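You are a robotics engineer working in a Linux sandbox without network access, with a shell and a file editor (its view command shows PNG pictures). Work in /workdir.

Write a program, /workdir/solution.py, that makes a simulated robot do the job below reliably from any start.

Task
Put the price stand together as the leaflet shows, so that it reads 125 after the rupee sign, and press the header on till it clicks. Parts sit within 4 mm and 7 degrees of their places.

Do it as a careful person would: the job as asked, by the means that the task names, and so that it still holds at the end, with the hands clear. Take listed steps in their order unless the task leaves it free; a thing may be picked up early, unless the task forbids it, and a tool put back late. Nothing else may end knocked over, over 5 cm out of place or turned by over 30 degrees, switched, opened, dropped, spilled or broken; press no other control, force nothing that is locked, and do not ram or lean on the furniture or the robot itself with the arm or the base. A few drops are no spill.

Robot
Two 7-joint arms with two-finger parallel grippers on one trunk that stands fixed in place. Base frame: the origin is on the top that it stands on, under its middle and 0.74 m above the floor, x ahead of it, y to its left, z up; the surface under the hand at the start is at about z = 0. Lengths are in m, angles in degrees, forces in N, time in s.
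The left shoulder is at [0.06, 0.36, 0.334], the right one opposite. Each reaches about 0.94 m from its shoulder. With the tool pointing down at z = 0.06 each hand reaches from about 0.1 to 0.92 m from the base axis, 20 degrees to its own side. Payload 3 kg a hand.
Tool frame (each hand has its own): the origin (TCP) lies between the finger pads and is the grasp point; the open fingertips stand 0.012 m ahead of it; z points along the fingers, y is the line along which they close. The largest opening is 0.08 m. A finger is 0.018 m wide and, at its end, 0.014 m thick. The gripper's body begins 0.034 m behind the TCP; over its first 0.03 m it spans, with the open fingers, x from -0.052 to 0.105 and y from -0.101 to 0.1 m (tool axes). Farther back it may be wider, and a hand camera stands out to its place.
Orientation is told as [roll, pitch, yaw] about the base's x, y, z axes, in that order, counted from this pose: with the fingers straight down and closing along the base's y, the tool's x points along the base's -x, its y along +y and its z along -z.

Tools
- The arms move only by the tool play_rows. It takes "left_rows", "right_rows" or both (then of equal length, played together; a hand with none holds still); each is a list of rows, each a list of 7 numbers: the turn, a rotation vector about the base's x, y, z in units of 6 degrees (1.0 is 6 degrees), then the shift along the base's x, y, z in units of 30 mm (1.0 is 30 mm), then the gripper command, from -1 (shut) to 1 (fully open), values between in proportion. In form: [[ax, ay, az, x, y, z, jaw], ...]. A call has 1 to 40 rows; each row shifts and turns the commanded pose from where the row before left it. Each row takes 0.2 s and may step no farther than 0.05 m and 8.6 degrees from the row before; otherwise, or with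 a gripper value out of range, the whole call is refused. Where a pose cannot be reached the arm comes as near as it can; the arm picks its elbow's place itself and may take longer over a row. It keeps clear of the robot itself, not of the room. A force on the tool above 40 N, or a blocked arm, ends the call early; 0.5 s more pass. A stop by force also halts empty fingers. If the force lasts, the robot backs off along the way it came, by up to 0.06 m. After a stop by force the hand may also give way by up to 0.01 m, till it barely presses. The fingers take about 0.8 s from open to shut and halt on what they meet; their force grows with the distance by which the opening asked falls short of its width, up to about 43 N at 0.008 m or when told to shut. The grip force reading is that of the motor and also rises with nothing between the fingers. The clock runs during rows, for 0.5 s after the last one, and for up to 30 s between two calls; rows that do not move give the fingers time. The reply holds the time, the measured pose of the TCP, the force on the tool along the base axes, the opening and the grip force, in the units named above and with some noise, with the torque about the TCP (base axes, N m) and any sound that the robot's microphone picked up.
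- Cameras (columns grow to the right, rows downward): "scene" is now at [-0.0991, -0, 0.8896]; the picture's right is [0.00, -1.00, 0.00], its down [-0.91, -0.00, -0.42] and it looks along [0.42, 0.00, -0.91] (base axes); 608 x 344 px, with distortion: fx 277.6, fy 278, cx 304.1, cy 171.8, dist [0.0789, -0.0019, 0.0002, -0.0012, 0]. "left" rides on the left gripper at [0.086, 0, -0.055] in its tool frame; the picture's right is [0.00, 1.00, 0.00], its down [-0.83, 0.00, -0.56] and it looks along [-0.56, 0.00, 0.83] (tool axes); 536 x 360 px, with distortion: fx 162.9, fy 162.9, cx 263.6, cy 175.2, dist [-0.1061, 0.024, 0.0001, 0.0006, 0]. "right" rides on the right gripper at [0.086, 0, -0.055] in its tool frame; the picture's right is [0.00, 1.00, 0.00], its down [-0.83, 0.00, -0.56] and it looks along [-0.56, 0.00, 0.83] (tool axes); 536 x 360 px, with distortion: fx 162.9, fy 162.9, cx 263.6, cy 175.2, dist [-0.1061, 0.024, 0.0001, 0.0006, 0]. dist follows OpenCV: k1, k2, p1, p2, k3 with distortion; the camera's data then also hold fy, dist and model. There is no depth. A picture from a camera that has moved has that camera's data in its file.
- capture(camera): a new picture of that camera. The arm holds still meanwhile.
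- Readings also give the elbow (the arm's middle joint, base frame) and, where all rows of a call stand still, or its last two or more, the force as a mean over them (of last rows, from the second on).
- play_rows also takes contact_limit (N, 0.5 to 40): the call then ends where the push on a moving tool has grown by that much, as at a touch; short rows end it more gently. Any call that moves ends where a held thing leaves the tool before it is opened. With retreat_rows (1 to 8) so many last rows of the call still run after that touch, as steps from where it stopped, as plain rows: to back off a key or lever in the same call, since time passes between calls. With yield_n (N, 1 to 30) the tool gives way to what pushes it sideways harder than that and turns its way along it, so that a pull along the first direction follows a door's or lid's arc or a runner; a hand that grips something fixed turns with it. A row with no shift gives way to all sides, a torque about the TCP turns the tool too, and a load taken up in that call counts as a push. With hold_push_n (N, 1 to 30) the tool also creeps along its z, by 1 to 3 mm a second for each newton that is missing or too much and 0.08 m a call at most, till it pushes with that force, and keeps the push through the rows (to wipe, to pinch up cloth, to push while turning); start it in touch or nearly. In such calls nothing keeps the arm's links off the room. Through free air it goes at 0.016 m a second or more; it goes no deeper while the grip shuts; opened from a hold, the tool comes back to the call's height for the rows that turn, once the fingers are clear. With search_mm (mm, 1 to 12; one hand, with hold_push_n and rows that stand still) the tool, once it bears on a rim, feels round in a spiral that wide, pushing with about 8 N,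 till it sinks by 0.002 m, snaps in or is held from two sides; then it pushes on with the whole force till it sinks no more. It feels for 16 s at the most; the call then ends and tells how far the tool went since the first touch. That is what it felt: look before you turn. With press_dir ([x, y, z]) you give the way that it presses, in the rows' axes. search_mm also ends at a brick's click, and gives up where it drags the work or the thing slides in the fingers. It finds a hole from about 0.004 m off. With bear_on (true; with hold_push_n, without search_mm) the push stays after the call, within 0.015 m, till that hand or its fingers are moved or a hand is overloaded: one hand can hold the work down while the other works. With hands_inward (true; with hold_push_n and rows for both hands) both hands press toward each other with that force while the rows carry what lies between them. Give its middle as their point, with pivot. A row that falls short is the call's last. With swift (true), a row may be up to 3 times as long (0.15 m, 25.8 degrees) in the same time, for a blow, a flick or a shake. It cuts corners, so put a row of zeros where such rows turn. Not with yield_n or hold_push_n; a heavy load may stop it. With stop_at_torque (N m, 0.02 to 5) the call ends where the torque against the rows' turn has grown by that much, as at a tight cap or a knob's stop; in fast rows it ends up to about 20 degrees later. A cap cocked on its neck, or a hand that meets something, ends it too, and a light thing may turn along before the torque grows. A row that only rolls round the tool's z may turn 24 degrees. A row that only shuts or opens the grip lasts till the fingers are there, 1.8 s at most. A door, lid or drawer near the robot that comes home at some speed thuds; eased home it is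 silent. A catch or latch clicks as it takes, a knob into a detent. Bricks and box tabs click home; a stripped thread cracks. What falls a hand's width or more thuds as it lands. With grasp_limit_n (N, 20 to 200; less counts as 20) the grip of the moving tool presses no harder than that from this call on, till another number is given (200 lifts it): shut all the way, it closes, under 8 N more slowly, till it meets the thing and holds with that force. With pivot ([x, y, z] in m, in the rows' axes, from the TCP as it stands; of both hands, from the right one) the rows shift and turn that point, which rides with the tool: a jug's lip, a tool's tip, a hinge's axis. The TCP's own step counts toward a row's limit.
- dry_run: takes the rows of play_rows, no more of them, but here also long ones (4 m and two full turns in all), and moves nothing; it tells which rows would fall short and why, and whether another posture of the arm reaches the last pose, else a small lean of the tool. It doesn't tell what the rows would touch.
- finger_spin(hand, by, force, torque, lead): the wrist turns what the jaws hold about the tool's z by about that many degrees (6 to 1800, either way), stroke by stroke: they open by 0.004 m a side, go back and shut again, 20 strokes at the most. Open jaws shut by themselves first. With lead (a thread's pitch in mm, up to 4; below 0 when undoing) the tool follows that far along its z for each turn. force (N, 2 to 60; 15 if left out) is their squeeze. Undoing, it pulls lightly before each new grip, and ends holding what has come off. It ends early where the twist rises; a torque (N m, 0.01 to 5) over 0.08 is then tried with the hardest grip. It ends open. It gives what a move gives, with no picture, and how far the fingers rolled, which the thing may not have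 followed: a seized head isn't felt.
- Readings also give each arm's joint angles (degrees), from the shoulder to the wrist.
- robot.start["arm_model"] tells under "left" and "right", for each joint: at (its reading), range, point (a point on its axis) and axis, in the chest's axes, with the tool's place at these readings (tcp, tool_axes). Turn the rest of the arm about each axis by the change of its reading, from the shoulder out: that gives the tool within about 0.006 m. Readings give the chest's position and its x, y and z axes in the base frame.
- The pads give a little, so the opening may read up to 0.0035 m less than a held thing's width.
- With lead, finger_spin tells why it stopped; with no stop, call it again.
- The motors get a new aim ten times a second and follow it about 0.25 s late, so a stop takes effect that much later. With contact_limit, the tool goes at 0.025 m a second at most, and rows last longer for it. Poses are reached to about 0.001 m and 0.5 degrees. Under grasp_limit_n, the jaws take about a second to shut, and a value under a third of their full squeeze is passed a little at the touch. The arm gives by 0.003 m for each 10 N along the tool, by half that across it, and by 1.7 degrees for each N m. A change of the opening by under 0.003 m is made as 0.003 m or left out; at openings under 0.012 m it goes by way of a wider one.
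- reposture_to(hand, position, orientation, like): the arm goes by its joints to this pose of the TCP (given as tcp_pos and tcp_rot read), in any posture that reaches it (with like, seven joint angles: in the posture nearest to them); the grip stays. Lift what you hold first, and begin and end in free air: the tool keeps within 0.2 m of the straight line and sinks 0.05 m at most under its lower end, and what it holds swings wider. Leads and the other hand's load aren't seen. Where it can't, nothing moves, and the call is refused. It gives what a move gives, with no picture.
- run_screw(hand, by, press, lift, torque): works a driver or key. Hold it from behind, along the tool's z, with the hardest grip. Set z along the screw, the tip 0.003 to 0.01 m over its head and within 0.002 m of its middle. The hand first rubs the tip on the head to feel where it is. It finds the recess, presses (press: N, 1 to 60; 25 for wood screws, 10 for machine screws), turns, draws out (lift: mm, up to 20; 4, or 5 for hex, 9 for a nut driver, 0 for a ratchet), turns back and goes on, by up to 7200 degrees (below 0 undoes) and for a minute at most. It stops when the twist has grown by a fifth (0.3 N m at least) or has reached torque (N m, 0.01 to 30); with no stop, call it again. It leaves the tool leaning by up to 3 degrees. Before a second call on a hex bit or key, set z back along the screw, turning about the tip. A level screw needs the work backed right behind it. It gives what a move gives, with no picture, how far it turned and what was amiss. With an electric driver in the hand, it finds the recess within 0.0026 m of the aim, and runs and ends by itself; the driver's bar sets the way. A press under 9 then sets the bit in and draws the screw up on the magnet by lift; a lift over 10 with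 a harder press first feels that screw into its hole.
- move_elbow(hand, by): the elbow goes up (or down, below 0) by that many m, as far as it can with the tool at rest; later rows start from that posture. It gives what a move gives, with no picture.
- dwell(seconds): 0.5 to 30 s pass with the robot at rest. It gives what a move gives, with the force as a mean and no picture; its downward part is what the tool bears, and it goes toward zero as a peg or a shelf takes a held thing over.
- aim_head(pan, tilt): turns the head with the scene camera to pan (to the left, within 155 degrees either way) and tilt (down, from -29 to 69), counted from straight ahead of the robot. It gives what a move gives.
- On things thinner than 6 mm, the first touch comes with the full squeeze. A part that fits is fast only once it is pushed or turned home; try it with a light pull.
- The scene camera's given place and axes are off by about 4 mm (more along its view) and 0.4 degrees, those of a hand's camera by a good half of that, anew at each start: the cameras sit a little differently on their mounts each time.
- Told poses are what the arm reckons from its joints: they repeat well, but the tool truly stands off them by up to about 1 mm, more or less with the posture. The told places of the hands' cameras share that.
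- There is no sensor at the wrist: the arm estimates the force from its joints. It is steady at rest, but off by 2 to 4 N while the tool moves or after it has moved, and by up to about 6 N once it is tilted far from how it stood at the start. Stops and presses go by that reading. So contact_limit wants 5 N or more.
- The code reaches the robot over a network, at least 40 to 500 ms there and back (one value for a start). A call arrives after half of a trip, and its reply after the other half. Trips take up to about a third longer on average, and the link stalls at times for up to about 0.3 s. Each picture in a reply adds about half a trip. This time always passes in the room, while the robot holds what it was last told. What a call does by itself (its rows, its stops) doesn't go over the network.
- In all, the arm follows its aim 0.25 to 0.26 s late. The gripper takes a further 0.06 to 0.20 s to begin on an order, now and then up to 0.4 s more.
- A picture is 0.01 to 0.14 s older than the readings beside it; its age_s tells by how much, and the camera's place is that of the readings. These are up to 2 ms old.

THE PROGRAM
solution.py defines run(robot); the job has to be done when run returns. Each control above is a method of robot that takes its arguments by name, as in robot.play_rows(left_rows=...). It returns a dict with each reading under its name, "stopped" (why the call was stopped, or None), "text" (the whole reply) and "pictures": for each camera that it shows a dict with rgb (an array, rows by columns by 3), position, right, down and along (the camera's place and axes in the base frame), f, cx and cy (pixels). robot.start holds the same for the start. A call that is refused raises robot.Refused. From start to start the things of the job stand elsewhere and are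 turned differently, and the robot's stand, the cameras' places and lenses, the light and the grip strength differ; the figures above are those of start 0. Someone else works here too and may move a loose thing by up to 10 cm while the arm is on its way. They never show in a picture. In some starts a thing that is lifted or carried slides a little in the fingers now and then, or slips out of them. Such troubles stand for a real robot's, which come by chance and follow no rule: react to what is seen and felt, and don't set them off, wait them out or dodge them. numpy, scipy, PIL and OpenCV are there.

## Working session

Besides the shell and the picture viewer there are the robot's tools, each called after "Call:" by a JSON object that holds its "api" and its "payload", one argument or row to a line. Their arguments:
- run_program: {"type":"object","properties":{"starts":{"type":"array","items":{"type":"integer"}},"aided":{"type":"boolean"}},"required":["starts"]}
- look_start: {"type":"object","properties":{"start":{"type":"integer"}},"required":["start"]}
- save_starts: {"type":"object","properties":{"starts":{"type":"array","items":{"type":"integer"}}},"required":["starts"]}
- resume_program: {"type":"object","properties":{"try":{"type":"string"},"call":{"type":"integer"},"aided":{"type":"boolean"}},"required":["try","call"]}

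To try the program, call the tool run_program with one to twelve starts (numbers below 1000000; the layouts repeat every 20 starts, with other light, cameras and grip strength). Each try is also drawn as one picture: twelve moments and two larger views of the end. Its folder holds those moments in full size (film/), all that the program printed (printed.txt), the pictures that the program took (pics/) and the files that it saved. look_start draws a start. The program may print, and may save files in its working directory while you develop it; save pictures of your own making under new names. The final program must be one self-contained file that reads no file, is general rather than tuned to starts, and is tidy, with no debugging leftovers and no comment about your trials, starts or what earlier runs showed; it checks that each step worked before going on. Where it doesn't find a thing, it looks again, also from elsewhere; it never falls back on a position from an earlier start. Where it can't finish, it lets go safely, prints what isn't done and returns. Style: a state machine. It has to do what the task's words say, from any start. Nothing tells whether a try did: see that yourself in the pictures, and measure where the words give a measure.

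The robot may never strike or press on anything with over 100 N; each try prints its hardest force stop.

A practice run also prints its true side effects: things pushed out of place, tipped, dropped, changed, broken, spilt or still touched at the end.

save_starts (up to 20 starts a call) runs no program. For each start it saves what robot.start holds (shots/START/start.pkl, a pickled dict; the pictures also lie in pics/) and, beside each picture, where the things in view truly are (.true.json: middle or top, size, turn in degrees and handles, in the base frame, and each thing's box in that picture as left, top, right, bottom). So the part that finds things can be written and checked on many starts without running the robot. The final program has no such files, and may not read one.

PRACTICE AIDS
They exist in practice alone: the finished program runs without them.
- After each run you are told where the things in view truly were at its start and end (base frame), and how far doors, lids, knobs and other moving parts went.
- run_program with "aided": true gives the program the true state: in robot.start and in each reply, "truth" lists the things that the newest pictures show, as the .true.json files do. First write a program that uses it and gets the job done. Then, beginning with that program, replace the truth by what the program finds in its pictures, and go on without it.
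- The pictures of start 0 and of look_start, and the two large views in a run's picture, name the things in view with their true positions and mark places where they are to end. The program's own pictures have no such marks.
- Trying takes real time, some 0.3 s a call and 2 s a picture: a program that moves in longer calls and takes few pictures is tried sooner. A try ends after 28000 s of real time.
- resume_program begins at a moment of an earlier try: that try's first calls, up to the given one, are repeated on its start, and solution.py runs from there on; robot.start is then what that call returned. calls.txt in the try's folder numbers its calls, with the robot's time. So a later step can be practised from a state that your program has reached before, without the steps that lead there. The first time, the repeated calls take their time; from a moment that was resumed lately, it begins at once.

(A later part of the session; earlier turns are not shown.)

```bash
cd /workdir; sed -n 1,420p dev/p5_job.py
```

```text
# ---------------------------------------------------------------- the job

ORDER = ["stem", "frame", "rupee", "1", "2", "5", "header"]
LOOK_OUTS = [[(0.30, 0.02, 0), (0.32, 0.13, 45), (0.30, 0.03, 90), (0.30, 0.11, 150)],   # x, y across, yaw
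             [(0.40, 0.25, 90), (0.28, 0.18, 60), (0.24, -0.02, 60)],
             [(0.38, 0.0, 0), (0.38, 0.05, 130), (0.34, 0.24, 120)]]
# Aims that are tried in turn at a rim: along the fingers' closing line, which is seen best, and across it.
AIMS = [(0.0, 0.0)] + sorted(itertools.product(span(1.2 * MM, 0.6 * MM), span(2.1 * MM, 0.7 * MM)),
                             key=lambda aim: np.hypot(1.6 * aim[0], aim[1]))
SHIFTS = [pose(yaw=angle)[:3, 0] * length for length in (0.016, 0.029, 0.042) for angle in range(0, 360, 30)]
MOST_SHIFT = 0.043      # how far a loose thing may be slid in all
NO_WAY = 6.0            # the cost of a step for which there is no grip


class Kind:
    """How a thing may be gripped; for a part also where it goes, how deep it enters and how hard it is pushed."""

    def __init__(self, thickness, grip_height, offsets, turns, carrier=None, seat=(0, 0, 0), depth=0.0, pushes=()):
        self.thickness, self.grip_height, self.offsets, self.turns = thickness, grip_height, offsets, turns
        self.carrier, self.seat, self.depth, self.pushes = carrier, pose(seat), depth, pushes

    def place(self):
        return self.carrier.pose() @ self.seat


TILE_GRIP = 0.005, 0.066, (0, 0.008, -0.008), (0,)
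FOOT_GRIP = 0.0336, 0.038, (0,), (0, 90)


class Plan:
    """A grip in the part's own axes, with the part counted as turned so much at its holder and in its seat."""

    def __init__(self, grip, turn_from, turn_to, cost):
        self.grip, self.turn_from, self.turn_to, self.cost = grip, pose(yaw=turn_from), pose(yaw=turn_to), cost


class Job:
    def __init__(self, robot):
        self.robot = robot
        self.arm, self.idle = Arm(robot, "left"), Arm(robot, "right")
        self.roots = self.foot, self.board, self.rack = make_foot(), make_board(), make_rack()
        self.parts = {part.name: part for part in (make_stem(), make_frame(), make_header())}
        for name, part in self.parts.items():
            part.put(self.board, pose(BOARD_SEATS[name]), ON_RIB if name == "header" else IN_HOLDER)
        self.tiles = [make_tile("tile") for _ in RACK_SEATS]
        for tile, seat in zip(self.tiles, RACK_SEATS):
            tile.put(self.rack, pose(seat), IN_HOLDER)
        stem, frame, header = self.parts.values()
        self.bodies = [*self.roots, stem, frame, header, *self.tiles]
        self.kinds = {
            "stem": Kind(0.020, 0.073, (0,), (0, 90, 180, 270), self.foot, (0, 0, 0.0142), 0.0318, (20, 30)),
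            "frame": Kind(0.014, 0.068, (0, 0.0482, -0.0482), (0,), stem, (0, 0, 0.0648), 0.0202, (20, 30)),
            "header": Kind(0.004, 0.050, (0, 0.02, -0.02, 0.04, -0.04), (0, 180), frame, (0, 0, 0.078), 0.020,
                           (25, 32, 39))}
        for name, across in POCKETS.items():
            self.kinds[name] = Kind(*TILE_GRIP, frame, (0, across, 0.028), 0.050, (9, 14))
        self.todo = list(ORDER)
        self.views = []
        self.plan = self.origin = self.gripped = None
        self.arranged = self.pressed_home = False
        self.counts = {}
        self.slid = {root: np.zeros(3) for root in self.roots}
        self.stuck_arms = set()

    @property
    def part(self):
        return self.parts[self.todo[0]]

    @property
    def kind(self):
        return self.kinds[self.todo[0]]

    def count(self, what, most):
        """Count a repeat within the present step, and give up after too many."""
        key = len(self.todo), what
        self.counts[key] = self.counts.get(key, 0) + 1
        if self.counts[key] > most:
            raise Trouble(f"{what} did not succeed")
        return self.counts[key]

    def scene(self):
        return [body for body in self.bodies if body.known()]

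    def family(self, root):
        return [body for body in self.scene() if root in body.chain()]

    def load(self):
        return [body for body in self.scene() if body.held()]

    def tiles_read(self):
        return all(name in self.parts for name in POCKETS)

    def source(self):
        """The thing on the table that is needed next, besides the foot."""
        return self.part.chain()[-1] if self.tiles_read() else self.rack

    def over_seat(self, height, aside=0.0, across=0.0):
        """The hand's pose that has the held part this high over its seat."""
        return self.kind.place() @ self.plan.turn_to @ pose((aside, across, height)) @ inv(self.part.in_parent())

    def height_over_seat(self):
        return (inv(self.kind.place()) @ self.part.pose())[2, 3]

    # ---- room for the hand

    def room(self, tool, opening=None, skip=()):
        """The gap between the hand at this pose, with what it holds, and everything else."""
        fingers = make_fingers(self.arm.width if opening is None else opening)
        movers = [(HAND, tool), (fingers, tool)] + [(body, body.pose(tool)) for body in self.load()]
        others = [(body, body.pose()) for body in self.scene() if not body.held() and body not in skip]
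        return min(gap(*mover, *other) for mover in movers for other in others + [(MAST, np.eye(4))])

    def base_room(self, tool):
        """How far the gripper's body stays from the axes of both arms' bases."""
        rim = carry(tool, [(x, y, z) for x in (-0.035, 0.035) for y in (-0.1, -0.05, 0, 0.05, 0.1)
                           for z in (-0.04, -0.1)] + [(0.105, 0, -0.06)])
        return min(norm(rim[:, :2] - arm.shoulder[:2], axis=1).min() for arm in (self.arm, self.idle))

    def clear_of(self, tool):
        """The same pose, raised till the hand has room."""
        while self.room(tool) < 0.007 and tool[2, 3] < TRAVEL:
            tool = shifted(tool, (0, 0, 0.005))
        return tool

    def gate(self, tool):
        """The pose at travel height from which the hand comes down to this one, clear of the shoulders."""
        tool = raised(tool, TRAVEL)
        while self.base_room(tool) < 0.14:
            tool = shifted(tool, (0.01, 0, 0))
        return tool

    def rise(self):
        if self.arm.pose[2, 3] < TRAVEL - 0.01:
            clear = self.clear_of(shifted(self.arm.pose, (0, 0, 0.025)))
            self.arm.go(clear, self.gate(clear))

    def home_in(self, goal, tip, within):
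        """Small steps land at random: repeat them till a point of the tool is truly over its place."""
        for step in range(12):
            miss = difference(self.arm.pose @ pose(tip), goal @ pose(tip))
            if norm(miss[:2]) < within and abs(miss[2]) < 2.5 * MM and norm(miss[3:]) < (0.35 + 0.02 * step) * DEG:
                break
            within *= 1.06
            share = 1.0 if norm(miss[:2]) > 1.2 * MM else 0.75
            turn = miss[3:] * (norm(miss[3:]) > 0.25 * DEG)
            change = np.r_[share * miss[:2], miss[2] + 1.5 * MM * (step % 2), turn]
            if not self.arm.move(advanced(self.arm.pose @ pose(tip), change) @ inv(pose(tip)), step=0.003,
                                 contact_limit=6):
                return False
        return True

    # ---- looking

    def snap(self):
        return View(self.arm, self.robot.capture(camera=self.arm.side)["pictures"][self.arm.side])

    def look(self, *places):
        """Take a picture from each of these poses, or from where the hand is."""
        for place in places or [None]:
            if place is not None:
                self.arm.go(place)
            self.views.append(self.snap())
            if self.load():
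                self.follow_slide()

    def note_grip(self):
        """See how the part lies in the fingers while it still stands in its holder."""
        part = self.part
        self.views, part.play = [self.snap()], JUST_GRIPPED
        fit(self.views, [part], self.scene(), (6, 4, 2.5, 1.5))
        self.gripped = part.in_parent()
        part.put(self.arm, self.gripped, IN_FINGERS, part.pivot[:3, 3])

    def follow_slide(self):
        """See whether the held part has sunk between the pads; if so, the older views no longer hold."""
        part, view, scene = self.part, self.views[-1], self.scene()
        off_centre = abs(part.pivot[1, 3]) > 0.012
        rolls = span(20, 1.0) if off_centre else (0.0,)
        scores, seats = scan(view, part, scene, self.gripped, np.arange(-2, 34, 0.5) * MM, rolls)
        moves = np.array([norm(difference(part.in_parent(), seat) * (1, 1, 1, 0.05, 0.05, 0.05)) for seat in seats])
        if scores.max() > scores[moves <= max(moves.min(), 1.5 * MM)].max() + 0.06:
            seat = seats[scores.argmax()]
            part.put(self.arm, seat, SLID_IN_FINGERS if off_centre else IN_FINGERS, inv(seat)[:3, 3])
            self.views = [view]

    def locate(self, root):
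        """Find a thing on the table in the present views: where it was, or else anywhere."""
        scene = [body for body in self.bodies if body.known() or root in body.chain()]

        def attempt(place):
            return trial(self.views, root, scene, place, ON_TABLE, (6, 4, 2.5, 1.5))

        quality, place = attempt(root.pose()) if root.known() else (0, None)
        if quality < 0.75:
            middle = heading(root.pose()) if root.known() else (-7 if root is self.foot else 0)
            others = [body.pose()[:3, 3] for body in self.roots if body is not root and body.known()]
            places = likely_places(self.views, root, middle + np.arange(-45, 46, 3), self.load())
            trials = [attempt(place) for place in places
                      if all(norm(place[:3, 3] - other) > 0.06 for other in others)]
            quality, place = max(trials + [(quality, place)], key=lambda result: result[0])
        if quality >= 0.7:
            root.put(None, pose((*place[:2, 3], 0), heading(place)), ON_TABLE)
        return quality >= 0.7

    def track(self, *roots):
        """Bring these things, with all that they carry, and the held part up to date."""
        if not all(self.locate(root) for root in roots):
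            return False
        fit(self.views, sum((self.family(root) for root in roots), self.load()), self.scene())
        return True

    def face_view(self, tiles):
        """A pose that the arm can reach from which the fronts of all these tiles show well."""
        faces = np.array([tile.pose() @ pose((0, 0, 0.03)) for tile in tiles])
        middle = pose(faces[:, :3, 3].mean(0), heading(faces[0]))
        choices = []
        for yaw, back, side, height in itertools.product(range(-90, 91, 30), (0.0, 0.03, 0.06, 0.09, 0.12),
                                                         (0.0, 0.05, 0.1), (0.1, 0.13, 0.16, 0.2)):
            tool = middle @ hand_pose((-back, -np.sign(yaw) * side, height), yaw)
            camera = tool @ self.arm.told_mount
            rays = faces[:, :3, 3] - camera[:3, 3]
            local = rays @ camera[:3, :3]
            framed = (np.abs(local[:, 0]) < 1.3 * local[:, 2]) & (np.abs(local[:, 1] / local[:, 2] + 0.33) < 0.57)
            if framed.all() and self.arm.strain(tool) < 1 and self.base_room(tool) > 0.1:
                choices.append((-((rays @ middle[:3, 0]) / norm(rays, axis=1) ** 2).min(), tool))
        roomy = (tool for _, tool in sorted(choices, key=lambda choice: choice[0]) if self.room(tool) > 0.02)
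        return next((tool for tool in itertools.islice(roomy, 12) if self.arm.can_follow(self.gate(tool), tool)), None)

    def signs_on(self, tiles):
        """Look at these tiles from the front: their scores for each sign, or None if they cannot be seen."""
        tool = self.face_view(tiles)
        if tool is None:
            return None
        self.views = []
        self.look(self.gate(tool), tool)
        found = self.track(tiles[0].chain()[-1])
        scores = np.array([read_sign(self.views, tile, self.scene()) for tile in tiles])
        self.rise()
        return scores * found

    # ---- planning

    def plans(self, arm, thing, kind, seating=True):
        """The grips with which an arm might take a thing, and seat it too, the easiest first."""
        found, opening = [], kind.thickness + 0.02
        for turn, yaw, offset, lean in itertools.product(
                (0, 90) if 90 in kind.turns else (0,), (90, -90), kind.offsets, range(-32, 33, 8)):
            grip = hand_pose((0, offset, kind.grip_height), yaw, lean)
            pick = thing.pose() @ pose(yaw=turn) @ grip
            if arm.strain(pick) > 1 or self.base_room(pick) < 0.065:
                continue
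            for turn_to in kind.turns if seating else (0,):
                place = kind.place() @ pose(yaw=turn_to) @ grip if seating else pick
                swing = abs(arm.wrist_turn(pick) - arm.wrist_turn(place))
                strain = max(arm.strain(tool) for tool in (pick, self.gate(pick), self.gate(place), place))
                cramp = max(0.0, 0.115 - min(self.base_room(pick), self.base_room(place)))
                cost = (abs(lean) / 16 + abs(offset) / (max(kind.offsets) or 1) + swing / 150
                        + 6 * max(0.0, strain - 0.85) + 60 * cramp)
                if strain <= 1 and swing <= 165:
                    found.append((Plan(grip, turn, turn_to, cost), pick, place))
        return (plan for plan, pick, place in sorted(found, key=lambda entry: entry[0].cost)
                if gap(HAND, plan.grip, thing, np.eye(4)) > 0.002 and self.room(pick, opening, [thing]) > 0.004
                and self.room(place, opening, [thing]) > 0.0005)

    def least_cost(self, arm, name):
        best = next(self.plans(arm, self.parts[name], self.kinds[name]), None)
        return min(best.cost, NO_WAY - 1) if best else NO_WAY

    def first_in_reach(self, thing, kind, shift=None):
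        """The easiest grip that the arm can follow to the part's seat, or through a shift over the table."""
        for plan in itertools.islice(self.plans(self.arm, thing, kind, shift is None), 14):
            pick = thing.pose() @ plan.turn_from @ plan.grip
            above = shifted(pick, (0, 0, 0.045))
            margin = [shifted(pick, (-0.003, side, -0.002)) for side in (-0.003, 0.003)]
            if shift is None:
                place = kind.place() @ plan.turn_to @ plan.grip
                onward = [above, self.gate(above), self.gate(place), shifted(place, (0, 0, 0.06)), place]
            else:
                onward = [shifted(pick, shift), shifted(above, shift)]
            if self.arm.can_follow(self.gate(above), above, *margin, *onward):
                return plan
        return None

    def outlook(self, names):
        """The cost of each of these steps in turn for the better arm, as the things stand."""
        costs = []
        with unchanged(self.bodies):
            for name in names:
                part, kind = self.parts[name], self.kinds[name]
                if part.known():
                    costs.append(min(self.least_cost(arm, name) for arm in (self.arm, self.idle)))
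                part.put(kind.carrier, kind.seat, IN_SOCKET)
        return np.array(costs)

    def rated_shifts(self, root, names):
        """The ways to slide a thing over the table, with the cost of these steps afterwards, the best first."""
        rated = []
        for shift in SHIFTS:
            place = shifted(root.pose(), shift)
            others = [(body, body.pose()) for body in self.roots if body is not root and body.known()]
            others += [(MAST, np.eye(4))] + [(ARM_BASE, pose(arm.shoulder * (1, 1, 0))) for arm in (self.arm, self.idle)]
            if norm(self.slid[root] + shift) < MOST_SHIFT and all(
                    gap(root, place, *other) >= min(0.008, gap(root, root.pose(), *other)) for other in others):
                with unchanged([root]):
                    root.put(None, place, ON_TABLE)
                    rated.append((self.outlook(names).sum() + 30 * norm(shift), shift))
        return sorted(rated, key=lambda entry: entry[0])

    # ---- gripping and pushing

    def take_hold(self, thing, kind, plan):
        """Come down on a thing, looking on the way, and grip it. False if it was not there to be gripped."""
        root = thing.chain()[-1]
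        before = root.pose()

        def above(height, aside=0.0):
            return thing.pose() @ plan.turn_from @ pose((aside, 0, height)) @ plan.grip

        def in_place():
            return self.track(root) and norm(difference(before, root.pose())[:3]) < 0.01

        self.arm.set_opening(0.06)
        self.views = []
        self.look(self.gate(above(0.045)))
        if not in_place():
            return False
        aside = 0.03 * max((1, -1), key=lambda sign: self.base_room(above(0.06, 0.03 * sign)))
        self.look(self.clear_of(above(0.06, aside)), self.clear_of(above(0.035)))
        if not in_place() or support(self.views[-2:], thing, self.scene()) < 0.4:
            return False
        self.arm.grip(kind.thickness + 0.02)
        if not (self.arm.move(above(0), step=0.005, contact_limit=8) and self.home_in(above(0), (0, 0, 0), 0.6 * MM)):
            self.arm.go(above(0.04))
            return False
        self.arm.grip(0)
        if abs(self.arm.width - kind.thickness) > 0.003:
            self.let_go(kind)
            return False
        return True

    def let_go(self, kind):
        self.arm.laden = False
        self.arm.grip(kind.thickness + 0.016)
        self.arm.go(shifted(self.arm.pose, (0, 0, 0.04)), step=0.01)

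    def slide(self, root, shift):
        """Slide the bare foot by its socket, or a holder by a part that stands in it. False if out of reach."""
        handles = [root] if root is self.foot else [part for part in self.family(root) if part is not root]
        for handle in sorted(handles, key=lambda part: abs(np.cross(part.pose()[:3, 3] - root.pose()[:3, 3], shift)[2])):
            kind = Kind(*FOOT_GRIP) if handle is root else self.kinds.get(handle.name, Kind(*TILE_GRIP))
            plan = self.first_in_reach(handle, kind, shift)
            if plan:
                if self.take_hold(handle, kind, plan):
                    start = self.arm.pose
                    self.arm.move(shifted(start, shift), step=0.002, contact_limit=15)
                    moved = difference(start, self.arm.pose)[:3] * (1, 1, 0)
                    root.put(None, shifted(root.pose(), 0.95 * moved), ON_TABLE)
                    self.slid[root] = self.slid[root] + moved
                    self.stuck_arms.clear()
                    self.let_go(kind)
                return True
        return False

    def push_down(self, stages, force):
        """Along the seat's axis, by stages of (length, step), till the force has grown by so much."""
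        down, rows = -self.kind.place()[:3, 2], []
        for length, step in stages:
            count = max(1, int(np.ceil(length / step)))
            rows += [self.arm.row(np.r_[down * max(length, 0) / count, 0, 0, 0])] * count
        self.arm.play(rows, contact_limit=force)

    def draw_out(self):
        """Lift the held part along the seat's axis till it is well over the rim."""
        length = self.kind.depth + 0.02 - self.height_over_seat()
        self.arm.go(shifted(self.arm.pose, length * self.kind.place()[:3, 2]), step=0.005)

    # ---- the states; each returns the next

    def begin(self):
        self.arm.draw_in()
        self.idle.park()
        self.arm.unpark()
        return self.survey

    def swap_arms(self):
        self.count("changing hands", 6)
        self.rise()
        self.arm.park()
        self.arm, self.idle = self.idle, self.arm
        self.arm.unpark()
        return self.survey

    def survey(self):
        """Find the foot and the holder that is needed next, from further look-outs if need be."""
        self.count("looking round", 14)
        self.rise()
        needed = [self.foot] + ([] if self.load() else [self.source()])
        if not self.load():
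            self.arm.set_opening(0.08)
        self.views = []
        across = -self.arm.sign
        for look_outs in LOOK_OUTS:
            self.look(*[hand_pose((x, 0.03 + across * y, TRAVEL + 0.02), across * yaw) for x, y, yaw in look_outs])
            if self.track(*needed):
                for root in self.roots:
                    if not root.known():
                        self.locate(root)
                return self.carry if self.load() else self.choose
        if self.load():
            raise Trouble("the foot was not found")
        return self.swap_arms

    def read_tiles(self):
        """Tell the tiles in the holder apart."""
        self.count("reading the tiles", 4)
        scores = self.signs_on(self.tiles)
        if scores is None:
            return self.swap_arms
        names = {list(SIGNS)[sign]: self.tiles[row] for row, sign in zip(*linear_sum_assignment(-scores))
                 if scores[row, sign] > 0.6}
```

```bash
cd /workdir; sed -n 421,900p dev/p5_job.py
```

```text
        if any(name not in names for name in POCKETS):
            return self.survey
        for name, tile in names.items():
            tile.name = name
        self.parts.update(names)
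        return self.choose

    def arrange(self):
        """Slide the bare foot a little if some part could not be brought to it where it stands."""
        costs = self.outlook(ORDER)
        if costs.max() == NO_WAY and self.count("placing the foot", 9) < 4:
            deepest = max(self.foot.pose()[0, 3], self.rack.pose()[0, 3] + 0.035)     # the leaflet stands behind
            for cost, shift in self.rated_shifts(self.foot, ORDER):
                if cost < costs.sum() - 2 and self.foot.pose()[0, 3] + shift[0] <= deepest:
                    return self.survey if self.slide(self.foot, shift) else self.swap_arms
        self.arranged = True
        return self.choose

    def choose(self):
        """Settle on an arm and a grip for the next part."""
        if not self.tiles_read():
            return self.read_tiles
        if not self.arranged:
            return self.arrange
        if not self.source().known():
            return self.swap_arms
        self.count("planning", 20)
        self.rise()
        own, other = (NO_WAY if arm in self.stuck_arms else self.least_cost(arm, self.todo[0])
                      for arm in (self.arm, self.idle))
        if other < NO_WAY and (own == NO_WAY or other + 1.2 < own):
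            return self.swap_arms
        self.plan = self.first_in_reach(self.part, self.kind) if own < NO_WAY else None
        if self.plan:
            return self.pick
        self.stuck_arms.add(self.arm)
        return self.swap_arms if other < NO_WAY else self.make_room

    def make_room(self):
        """Slide the holder a little, to where an arm can take the next part."""
        self.count("making room", 6)
        holder, name = self.source(), self.todo[0]
        for_other_arm = []
        for cost, shift in self.rated_shifts(holder, [name])[:12]:
            with unchanged([holder]):
                holder.put(None, shifted(holder.pose(), 0.85 * shift), ON_TABLE)
                helps = self.first_in_reach(self.part, self.kind) is not None
                if self.least_cost(self.idle, name) < NO_WAY:
                    for_other_arm.append(shift)
            if helps and self.slide(holder, shift):
                return self.survey
        if not for_other_arm:
            raise Trouble("no arm can reach the next part")
        return self.survey if self.idle.parked and self.slide(holder, for_other_arm[0]) else self.swap_arms

    def pick(self):
        """Grip the part, in its holder or, to press it again, in its seat."""
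        self.count("picking up", 8)
        part, plan = self.part, self.plan
        if not self.take_hold(part, self.kind, plan):
            return self.survey
        self.origin = part.parent, part.seat, part.play, plan.turn_from
        off = difference(plan.grip, inv(part.pose() @ plan.turn_from) @ self.arm.pose) * (0, 1, 1, 1, 0, 0)
        grip = advanced(plan.grip, off)
        self.gripped, seated = inv(grip), part.parent is self.kind.carrier
        part.put(self.arm, self.gripped, IN_FINGERS, grip[:3, 3])
        self.arm.laden, self.pressed_home = True, False
        if seated:
            return self.press
        self.note_grip()
        self.arm.go(shifted(self.arm.pose, (0, 0, 0.025)), step=0.005)
        return self.carry

    def carry(self):
        self.rise()
        self.arm.go(self.gate(self.over_seat(0)), step=0.025)
        self.views = []
        self.look()
        return self.align if self.track(self.foot) else self.survey

    def align(self):
        """Look at the part and its seat together: from both sides, then from just over the rim."""
        self.count("lining up", 2 * len(AIMS))
        mouth = self.kind.depth
        for height, aside in ((0.03, 0.03), (0.022, -0.03)):
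            self.look(self.clear_of(self.over_seat(mouth + height, aside)))
            if not self.track(self.foot):
                return self.survey
        self.arm.go(self.clear_of(self.over_seat(mouth + 0.022)))
        free = self.arm.move(self.over_seat(mouth + 0.007), step=0.004, contact_limit=6)
        self.look()
        if not self.track(self.foot):
            return self.survey
        if free and len(self.views) >= 3:
            return self.insert
        self.draw_out()
        return self.align

    def insert(self):
        """Feed the part in gently. If it lands on the rim, look again and try the next aim."""
        mouth, attempt = self.kind.depth, self.count("fitting the part", len(AIMS))
        goal = self.over_seat(mouth + 0.003, *AIMS[attempt - 1])
        self.arm.sounds.clear()
        if self.home_in(goal, self.part.in_parent()[:3, 3], 0.25 * MM):
            self.push_down([(0.008, 0.001), (mouth - 0.008, 0.003), (0.009, 0.001)], 6)
        if self.todo[0] == "stem" and abs(self.height_over_seat() - mouth) < 0.004:
            self.arm.play([self.arm.row(np.zeros(6))] * 3, hold_push_n=10, search_mm=3, press_dir=[0, 0, -1])
        if self.height_over_seat() > 2.5 * MM:
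            self.views = []
            self.look()
        if self.height_over_seat() < mouth - 0.005:
            return self.press
        self.draw_out()
        return self.align

    def press(self):
        """Push the part home: the header till it clicks, the others till they stand on the floor of their seats."""
        clips = self.todo[0] == "header"

        def home():
            if clips:
                return any("snap" in sound or "click" in sound for sound in self.arm.sounds)
            return self.height_over_seat() < 2.5 * MM

        for k, force in enumerate(self.kind.pushes):
            if not home() or (k == 0 and self.part not in self.tiles):
                self.push_down([(max(self.height_over_seat(), 0) + 0.004 + 0.0005 * force, 0.001)], force)
        self.pressed_home = home() or (clips and self.height_over_seat() < 1.0 * MM)
        if self.pressed_home:
            return self.release
        self.draw_out()
        self.views = []
        return self.align

    def release(self):
        self.let_go(self.kind)
        return self.check

    def check(self):
        """See that the part sits in its place."""
        part, kind = self.part, self.kind
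        part.put(kind.carrier, kind.seat, IN_POCKET if part in self.tiles else IN_SOCKET)
        self.arm.set_opening(0.07)
        start, front = self.arm.pose, kind.place()[:3, 0]
        self.views = []
        self.look(*[self.clear_of(shifted(start, aside * front)) for aside in (0.035, -0.04)])
        if not self.track(self.foot):
            self.look(self.gate(start))
            if not self.track(self.foot):
                raise Trouble("the stand is no longer in view")
        rises = np.arange(-2, kind.depth / MM + 5, 0.5) * MM
        scores = sum(scan(view, part, self.scene(), kind.seat, -rises)[0] for view in self.views) / len(self.views)
        rise = rises[np.argmax(scores + 0.08 * (rises < 1.5 * MM))]
        part.put(kind.carrier, kind.seat @ pose((0, 0, rise * (rise > 2.5 * MM))), part.play)
        self.track(self.foot)
        if support(self.views, part, self.scene()) < 0.5:
            part.put(*self.origin[:3])
            return self.survey
        if rise > 2.5 * MM or not self.pressed_home:
            self.plan.turn_from = self.plan.turn_to
            return self.pick
        self.todo.pop(0)
        self.stuck_arms.clear()
        return self.choose if self.todo else self.finish

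    def lost(self):
        """The part has left the fingers: it may have sunk into its seat, or back into its holder."""
        self.count("holding on to the part", 4)
        over_seat = norm((inv(self.kind.place()) @ self.part.pose())[:2, 3]) < 0.004
        self.part.put(*self.origin[:3])
        self.let_go(self.kind)
        return self.check if over_seat else self.survey

    def back_off(self):
        self.count("getting clear", 3)
        self.arm.move(shifted(self.arm.pose, (0, 0, 0.03)), step=0.01)
        return self.survey

    def give_up(self):
        """Stand a held part back in its holder, and lift the hand clear."""
        if self.load():
            holder, seat, play, turn = self.origin
            tool = holder.pose() @ seat @ turn @ inv(self.part.in_parent())
            self.rise()
            self.arm.go(self.gate(tool), shifted(tool, (0, 0, 0.04)))
            self.arm.move(shifted(tool, (0, 0, -0.003)), step=0.003, contact_limit=6)
            self.part.put(holder, seat, play)
            self.let_go(self.kind)
        self.rise()

    def finish(self):
        """Read the stand from the front, and leave it with the hands clear."""
        self.rise()
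        scores = self.signs_on([self.parts[name] for name in POCKETS])
        if scores is not None:
            print("The stand reads:", " ".join(list(SIGNS)[row.argmax()] if row.max() > 0.5 else "?" for row in scores))


def run(robot):
    job = Job(robot)
    state, failed = job.begin, False
    while state:
        try:
            state = state()
        except (Slipped, Bumped, Trouble, robot.Refused) as trouble:
            if failed or not job.todo:
                return
            if isinstance(trouble, Slipped):
                state = job.lost
            elif isinstance(trouble, Bumped):
                state = job.back_off
            else:
                print(f"Not done: {', '.join(job.todo)} ({trouble})")
                state, failed = job.give_up, True
```

```bash
cd /workdir; cat dev/debug.py; cat dev/lg.sh dev/st.sh; cat dev/layouts.py; ls runs
```

```text
# ======================= DEV ONLY =======================
import pickle, time, traceback, re as _re
np.set_printoptions(precision=2, suppress=True, linewidth=200)
_NAMES={'foot':'price stand foot','stem':'square stem','frame':'price frame','header':'offer header','rupee':'rupee sign tile','1':'figure one tile','2':'figure two tile','5':'figure five tile','3':'figure three tile','7':'figure seven tile','parts holder':'parts holder','tile holder':'tile holder'}
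U=np.array([1e3,1e3,1e3,57.3,57.3,57.3])
class _Rec:
    def __init__(s,robot):
        s._r=robot; s.start=robot.start; s.Refused=robot.Refused; s.calls=[]; s.truth={}; s.t=0; s.f=open('log.txt','w')
    def log(s,*a): print('%3d %6.1f'%(len(s.calls),s.t),*a,file=s.f,flush=True)
    def __getattr__(s,name):
        def call(**kw):
            try: r=getattr(s._r,name)(**kw)
            except s.Refused as e:
                s.calls.append((name,kw,'REFUSED '+str(e))); s.log('   REFUSED',name,e); raise
            s.calls.append((name,kw,r)); s.t=r.get('t',s.t)
            if name=='capture' and r.get('truth'):
                t=r['truth']; s.truth={x['name']:x for x in (t['things'] if isinstance(t,dict) else t)}
            extra=[l for l in r['text'].split('\n') if not _re.match(r'(t|left_[\w ]+|right_[\w ]+|chest [\w]+|head pan, tilt|truth):',l) and 'joints allow' not in l]
            extra=[l.replace('the force on the tool changed by as much as was asked','touch').split('; the commanded pose now lies')[0] for l in extra]
            if name=='dry_run':
                if 'every row' not in r['text']: s.log('   dry',_re.sub(r'; another.*|.*fall short: row [\d, ]*','',r['text'].replace('\n',' '))[:90])
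            elif name!='capture' and ((r['stopped'] and 'contact_limit' not in kw) or any('touch' not in l for l in extra)): s.log('   !!',name,{k:v for k,v in kw.items() if 'rows' not in k},'STOP' if r['stopped'] else '',' | '.join(extra)[:260])
            return r
        return call
def _wrap(cls,name,after=None,before=None):
    f=getattr(cls,name)
    def g(self,*a,**k):
        if before: before(self,*a)
        r=f(self,*a,**k)
        if after: after(self,r,*a)
        return r
    g.__name__=name; setattr(cls,name,g)
def _off(job,b):
    t=job.robot.truth.get(_NAMES.get(b.name))
    if not t: return ''
    P=b.pose(); c=carry(P,[0,0,b.height/2])
    return 'T%s/%.1f/t%s'%(((c-t['centre'])*1e3).round(1),wrap(heading(P)-t['yaw']-90,90),t['tilt'])
def _track(job,r,*roots):
    sc=job.scene(); out=[]
    show=list(roots)+([job.part] if job.todo and job.todo[0] in job.parts else [])+([job.kind.carrier] if job.todo and job.foot in roots else [])
    for b in dict.fromkeys(show):
        if b.known(): out.append('%s s%.2f %s %s'%(b.name[:6],support(job.views,b,sc),'' if b.parent is None else (b.error*U).round(1),_off(job,b)))
    job.robot.log('  track',r,len(job.views),' ; '.join(out))
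    if _HOOK: _HOOK(job,roots)
_HOOK=None
_wrap(Job,'track',_track)
_wrap(Job,'home_in',lambda j,r,goal,tip,*a: j.robot.log('  home_in',r,(difference(goal@pose(tip),j.arm.pose@pose(tip))*U).round(2),'F',j.arm.force))
_wrap(Job,'push_down',lambda j,r,st,force: j.robot.log('  pushed',force,'h=%.2f'%(j.height_over_seat()*1e3),'over mouth %.2f'%((j.height_over_seat()-j.kind.depth)*1e3),'F',j.arm.force))
_fs=Job.follow_slide
def _follow(j):
    a=j.part.in_parent(); s=j.part.seat; _fs(j)
    if j.part.seat is not s: j.robot.log('  SLIDE',j.part.name,(difference(a,j.part.in_parent())*U).round(1),_off(j,j.part))
Job.follow_slide=_follow
_wrap(Job,'note_grip',lambda j,r: j.robot.log('  noted',(difference(j._g,j.gripped)*U).round(1),_off(j,j.part),'s%.2f'%support(j.views,j.part,j.scene())),before=lambda j: setattr(j,'_g',j.gripped))
_wrap(Job,'slide',lambda j,r,root,shift: j.robot.log('  slide',root.name,(shift*1e3).round(),r,(j.slid[root]*1e3).round()))
_wrap(Job,'outlook',lambda j,r,names: j.robot.log('  outlook',r) if len(names)>1 and not any(f.name=='rated_shifts' for f in traceback.extract_stack()) else None)
_su=support
def support(views,body,scene):
    r=_su(views,body,scene); f=traceback.extract_stack()[-2]
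    if f.name in('check','take_hold'): views[0].arm.robot.log('  seen',f.name,body.name,'%.2f'%r,'z %.1f'%(body.seat[2,3]*1e3))
    return r
_tr=trial
def trial(views,body,scene,seat,play,reaches):
    r=_tr(views,body,scene,seat,play,reaches)
    if r[0]<0.8: views[0].arm.robot.log('  trial',body.name,'%.2f'%r[0],(r[1][:3,3]*1e3).round(1))
    return r
_wrap(Arm,'grip',lambda a,r,w: a.robot.log('  grip',round(w,3),a.width,'F',a.force))
_wrap(Job,'first_in_reach',lambda j,r,b,*a: j.robot.log('  plan',j.arm.side[0],b.name,r and 'c%.1f o%d y%d l%d %d>%d'%(r.cost,r.grip[1,3]*1e3,round(heading(r.grip@FINGERS_DOWN)),round(np.degrees(np.arcsin(-r.grip[2,0]))),round(heading(r.turn_from)),round(heading(r.turn_to)))))
_rs=read_sign
def read_sign(views,tile,scene):
    m=_rs(views,tile,scene); views[0].arm.robot.log('  sign',list(SIGNS)[m.argmax()],np.sort(m)[-2:].round(2)); return m
def _diff(j):
    t=j.robot.truth
    try: T=lambda b:(carry(b.pose(),[0,0,b.height/2])-t[_NAMES[b.name]]['centre'])*1e3; d=T(j.part)-T(j.kind.carrier)
    except KeyError: return '?'
    fw=-j.arm.pose[:3,0]*(1,1,0); fw/=norm(fw); return (np.array([fw,np.cross([0,0,1],fw),[0,0,1]])@d).round(1)
for _n in [n for n in 'begin swap_arms survey read_tiles choose make_room pick lost carry align insert press release check arrange back_off finish give_up feel search regrip'.split() if hasattr(Job,n)]:
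    def _b(j,*a,_n=_n):
        h=' h=%.1f F=%s w=%.1f'%(j.height_over_seat()*1e3,j.arm.force,j.arm.width*1e3) if j.load() and j.todo else ''
        j.robot.log(_n.upper(),j.todo[:1],j.arm.side[0],h,'D %s mount %s'%(_diff(j),(j.arm.mount_error*U).round(2)) if _n in('insert',) else '')
    _wrap(Job,_n,before=_b)
_run=run
def run(robot):
    rec=_Rec(robot); t0=time.time()
    try: _run(rec)
    except Exception:
        rec.log(traceback.format_exc()); print("CRASH",traceback.format_exc().splitlines()[-1][:80])
    finally:
        rec.log('END cpu %.0f'%(time.time()-t0))
        if type(robot).__name__!='Fake':
            for c in rec.calls:
                if isinstance(c[2],dict):
                    for p in c[2].get('pictures',{}).values(): p['rgb']=int(p['rgb'].sum())
            pickle.dump(dict(start=rec.start,calls=rec.calls),open('rec.pkl','wb'))
#!/bin/bash
# lg.sh RUN [grep pattern]
for d in /workdir/runs/*$1*; do echo "== $d"; sed '/Traceback/,$d' $d/log.txt | grep -E "${2:-.}" | sed 's/np.float64//; s/  */ /g' | cut -c1-${W:-210}; done
#!/bin/bash
# summary of a batch
cd /workdir; for d in runs/*$1*; do echo -n "${d#runs/}: "; grep INSERT $d/log.txt | sed "s/.*INSERT \['\([a-z0-9]*\)'\].*/\1/" | uniq -c | awk '{printf "%s:%s ", substr($2,1,2),$1}'; echo -n " slides $(grep -c SLIDE $d/log.txt) "; grep -E "LOST|BACK_OFF|GIVE_UP|Traceback" $d/log.txt | awk '{printf "| %s %s %s %s ", $1,$3,$4,$6}'; tail -1 $d/log.txt | awk '{print "t="$2}'; done
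"""best plan per part and arm in every layout, without the robot"""
import sys,json,glob,pickle
exec(''.join(open(f'/workdir/dev/{f}.py').read() for f in('p1_geo','p2_arm','p3_model','p4_vision','p5_job')))
class R: pass
def job_for(s):
    t={}
    for f in glob.glob(f'/workdir/shots/{s}/**/*.true.json',recursive=True):
        x=json.load(open(f)); t.update({y['name']:y for y in (x['things'] if isinstance(x,dict) else x)})
    t.setdefault('parts holder',dict(centre=[.212,.2],yaw=-90)); t.setdefault('tile holder',dict(centre=[.275,-.2],yaw=-90))
    r=R(); r.start=pickle.load(open(f'/workdir/shots/{s}/start.pkl','rb')); j=Job(r)
    for b,n in((j.foot,'price stand foot'),(j.board,'parts holder'),(j.rack,'tile holder')):
        h=t[n]['yaw']+90; b.put(None,pose((*t[n]['centre'][:2],0),wrap(h+7,90)-7 if b is j.foot else h),ON_TABLE)
    for tile,n in zip(j.tiles,['5','rupee','7','2','3','1']): tile.name=n; j.parts[n]=tile
    return j
if __name__=='__main__':
  import time; np.set_printoptions(precision=1,suppress=True)
  for s in map(int,sys.argv[1:]):
    j=job_for(s); t=time.time(); c=j.outlook(ORDER); print(s,c,end=' ')
    if c.max()==NO_WAY:
        deepest=max(j.foot.pose()[0,3],j.rack.pose()[0,3]+.035)
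        for cost,sh in j.rated_shifts(j.foot,ORDER):
            if j.foot.pose()[0,3]+sh[0]<=deepest: j.foot.seat=shifted(j.foot.seat,sh); print('->',(sh*1e3).round(),j.outlook(ORDER),end=' '); break
    print('%.0fs'%(time.time()-t),flush=True)
002_start0
003_start15
004_start15
004_start18
004_start2
005_start4
006_start4
007_start4
008_start18
008_start22
009_start20
009_start27
009_start29
009_start30
009_start31
009_start35
010_start21
011_start21
012_start21
013_start41
013_start42
013_start47
013_start49
013_start50
013_start52
013_start55
013_start58
014_start41
014_start42
014_start47
014_start49
014_start50
014_start52
014_start55
014_start58
015_start62
015_start68
015_start69
015_start70
015_start72
015_start73
015_start75
015_start76
015_start78
015_start79
016_start75
017_start75
018_start72
019_start72
020_start100
020_start80
020_start81
020_start83
020_start84
020_start85
020_start86
020_start87
020_start91
020_start94
020_start97
020_start99
```

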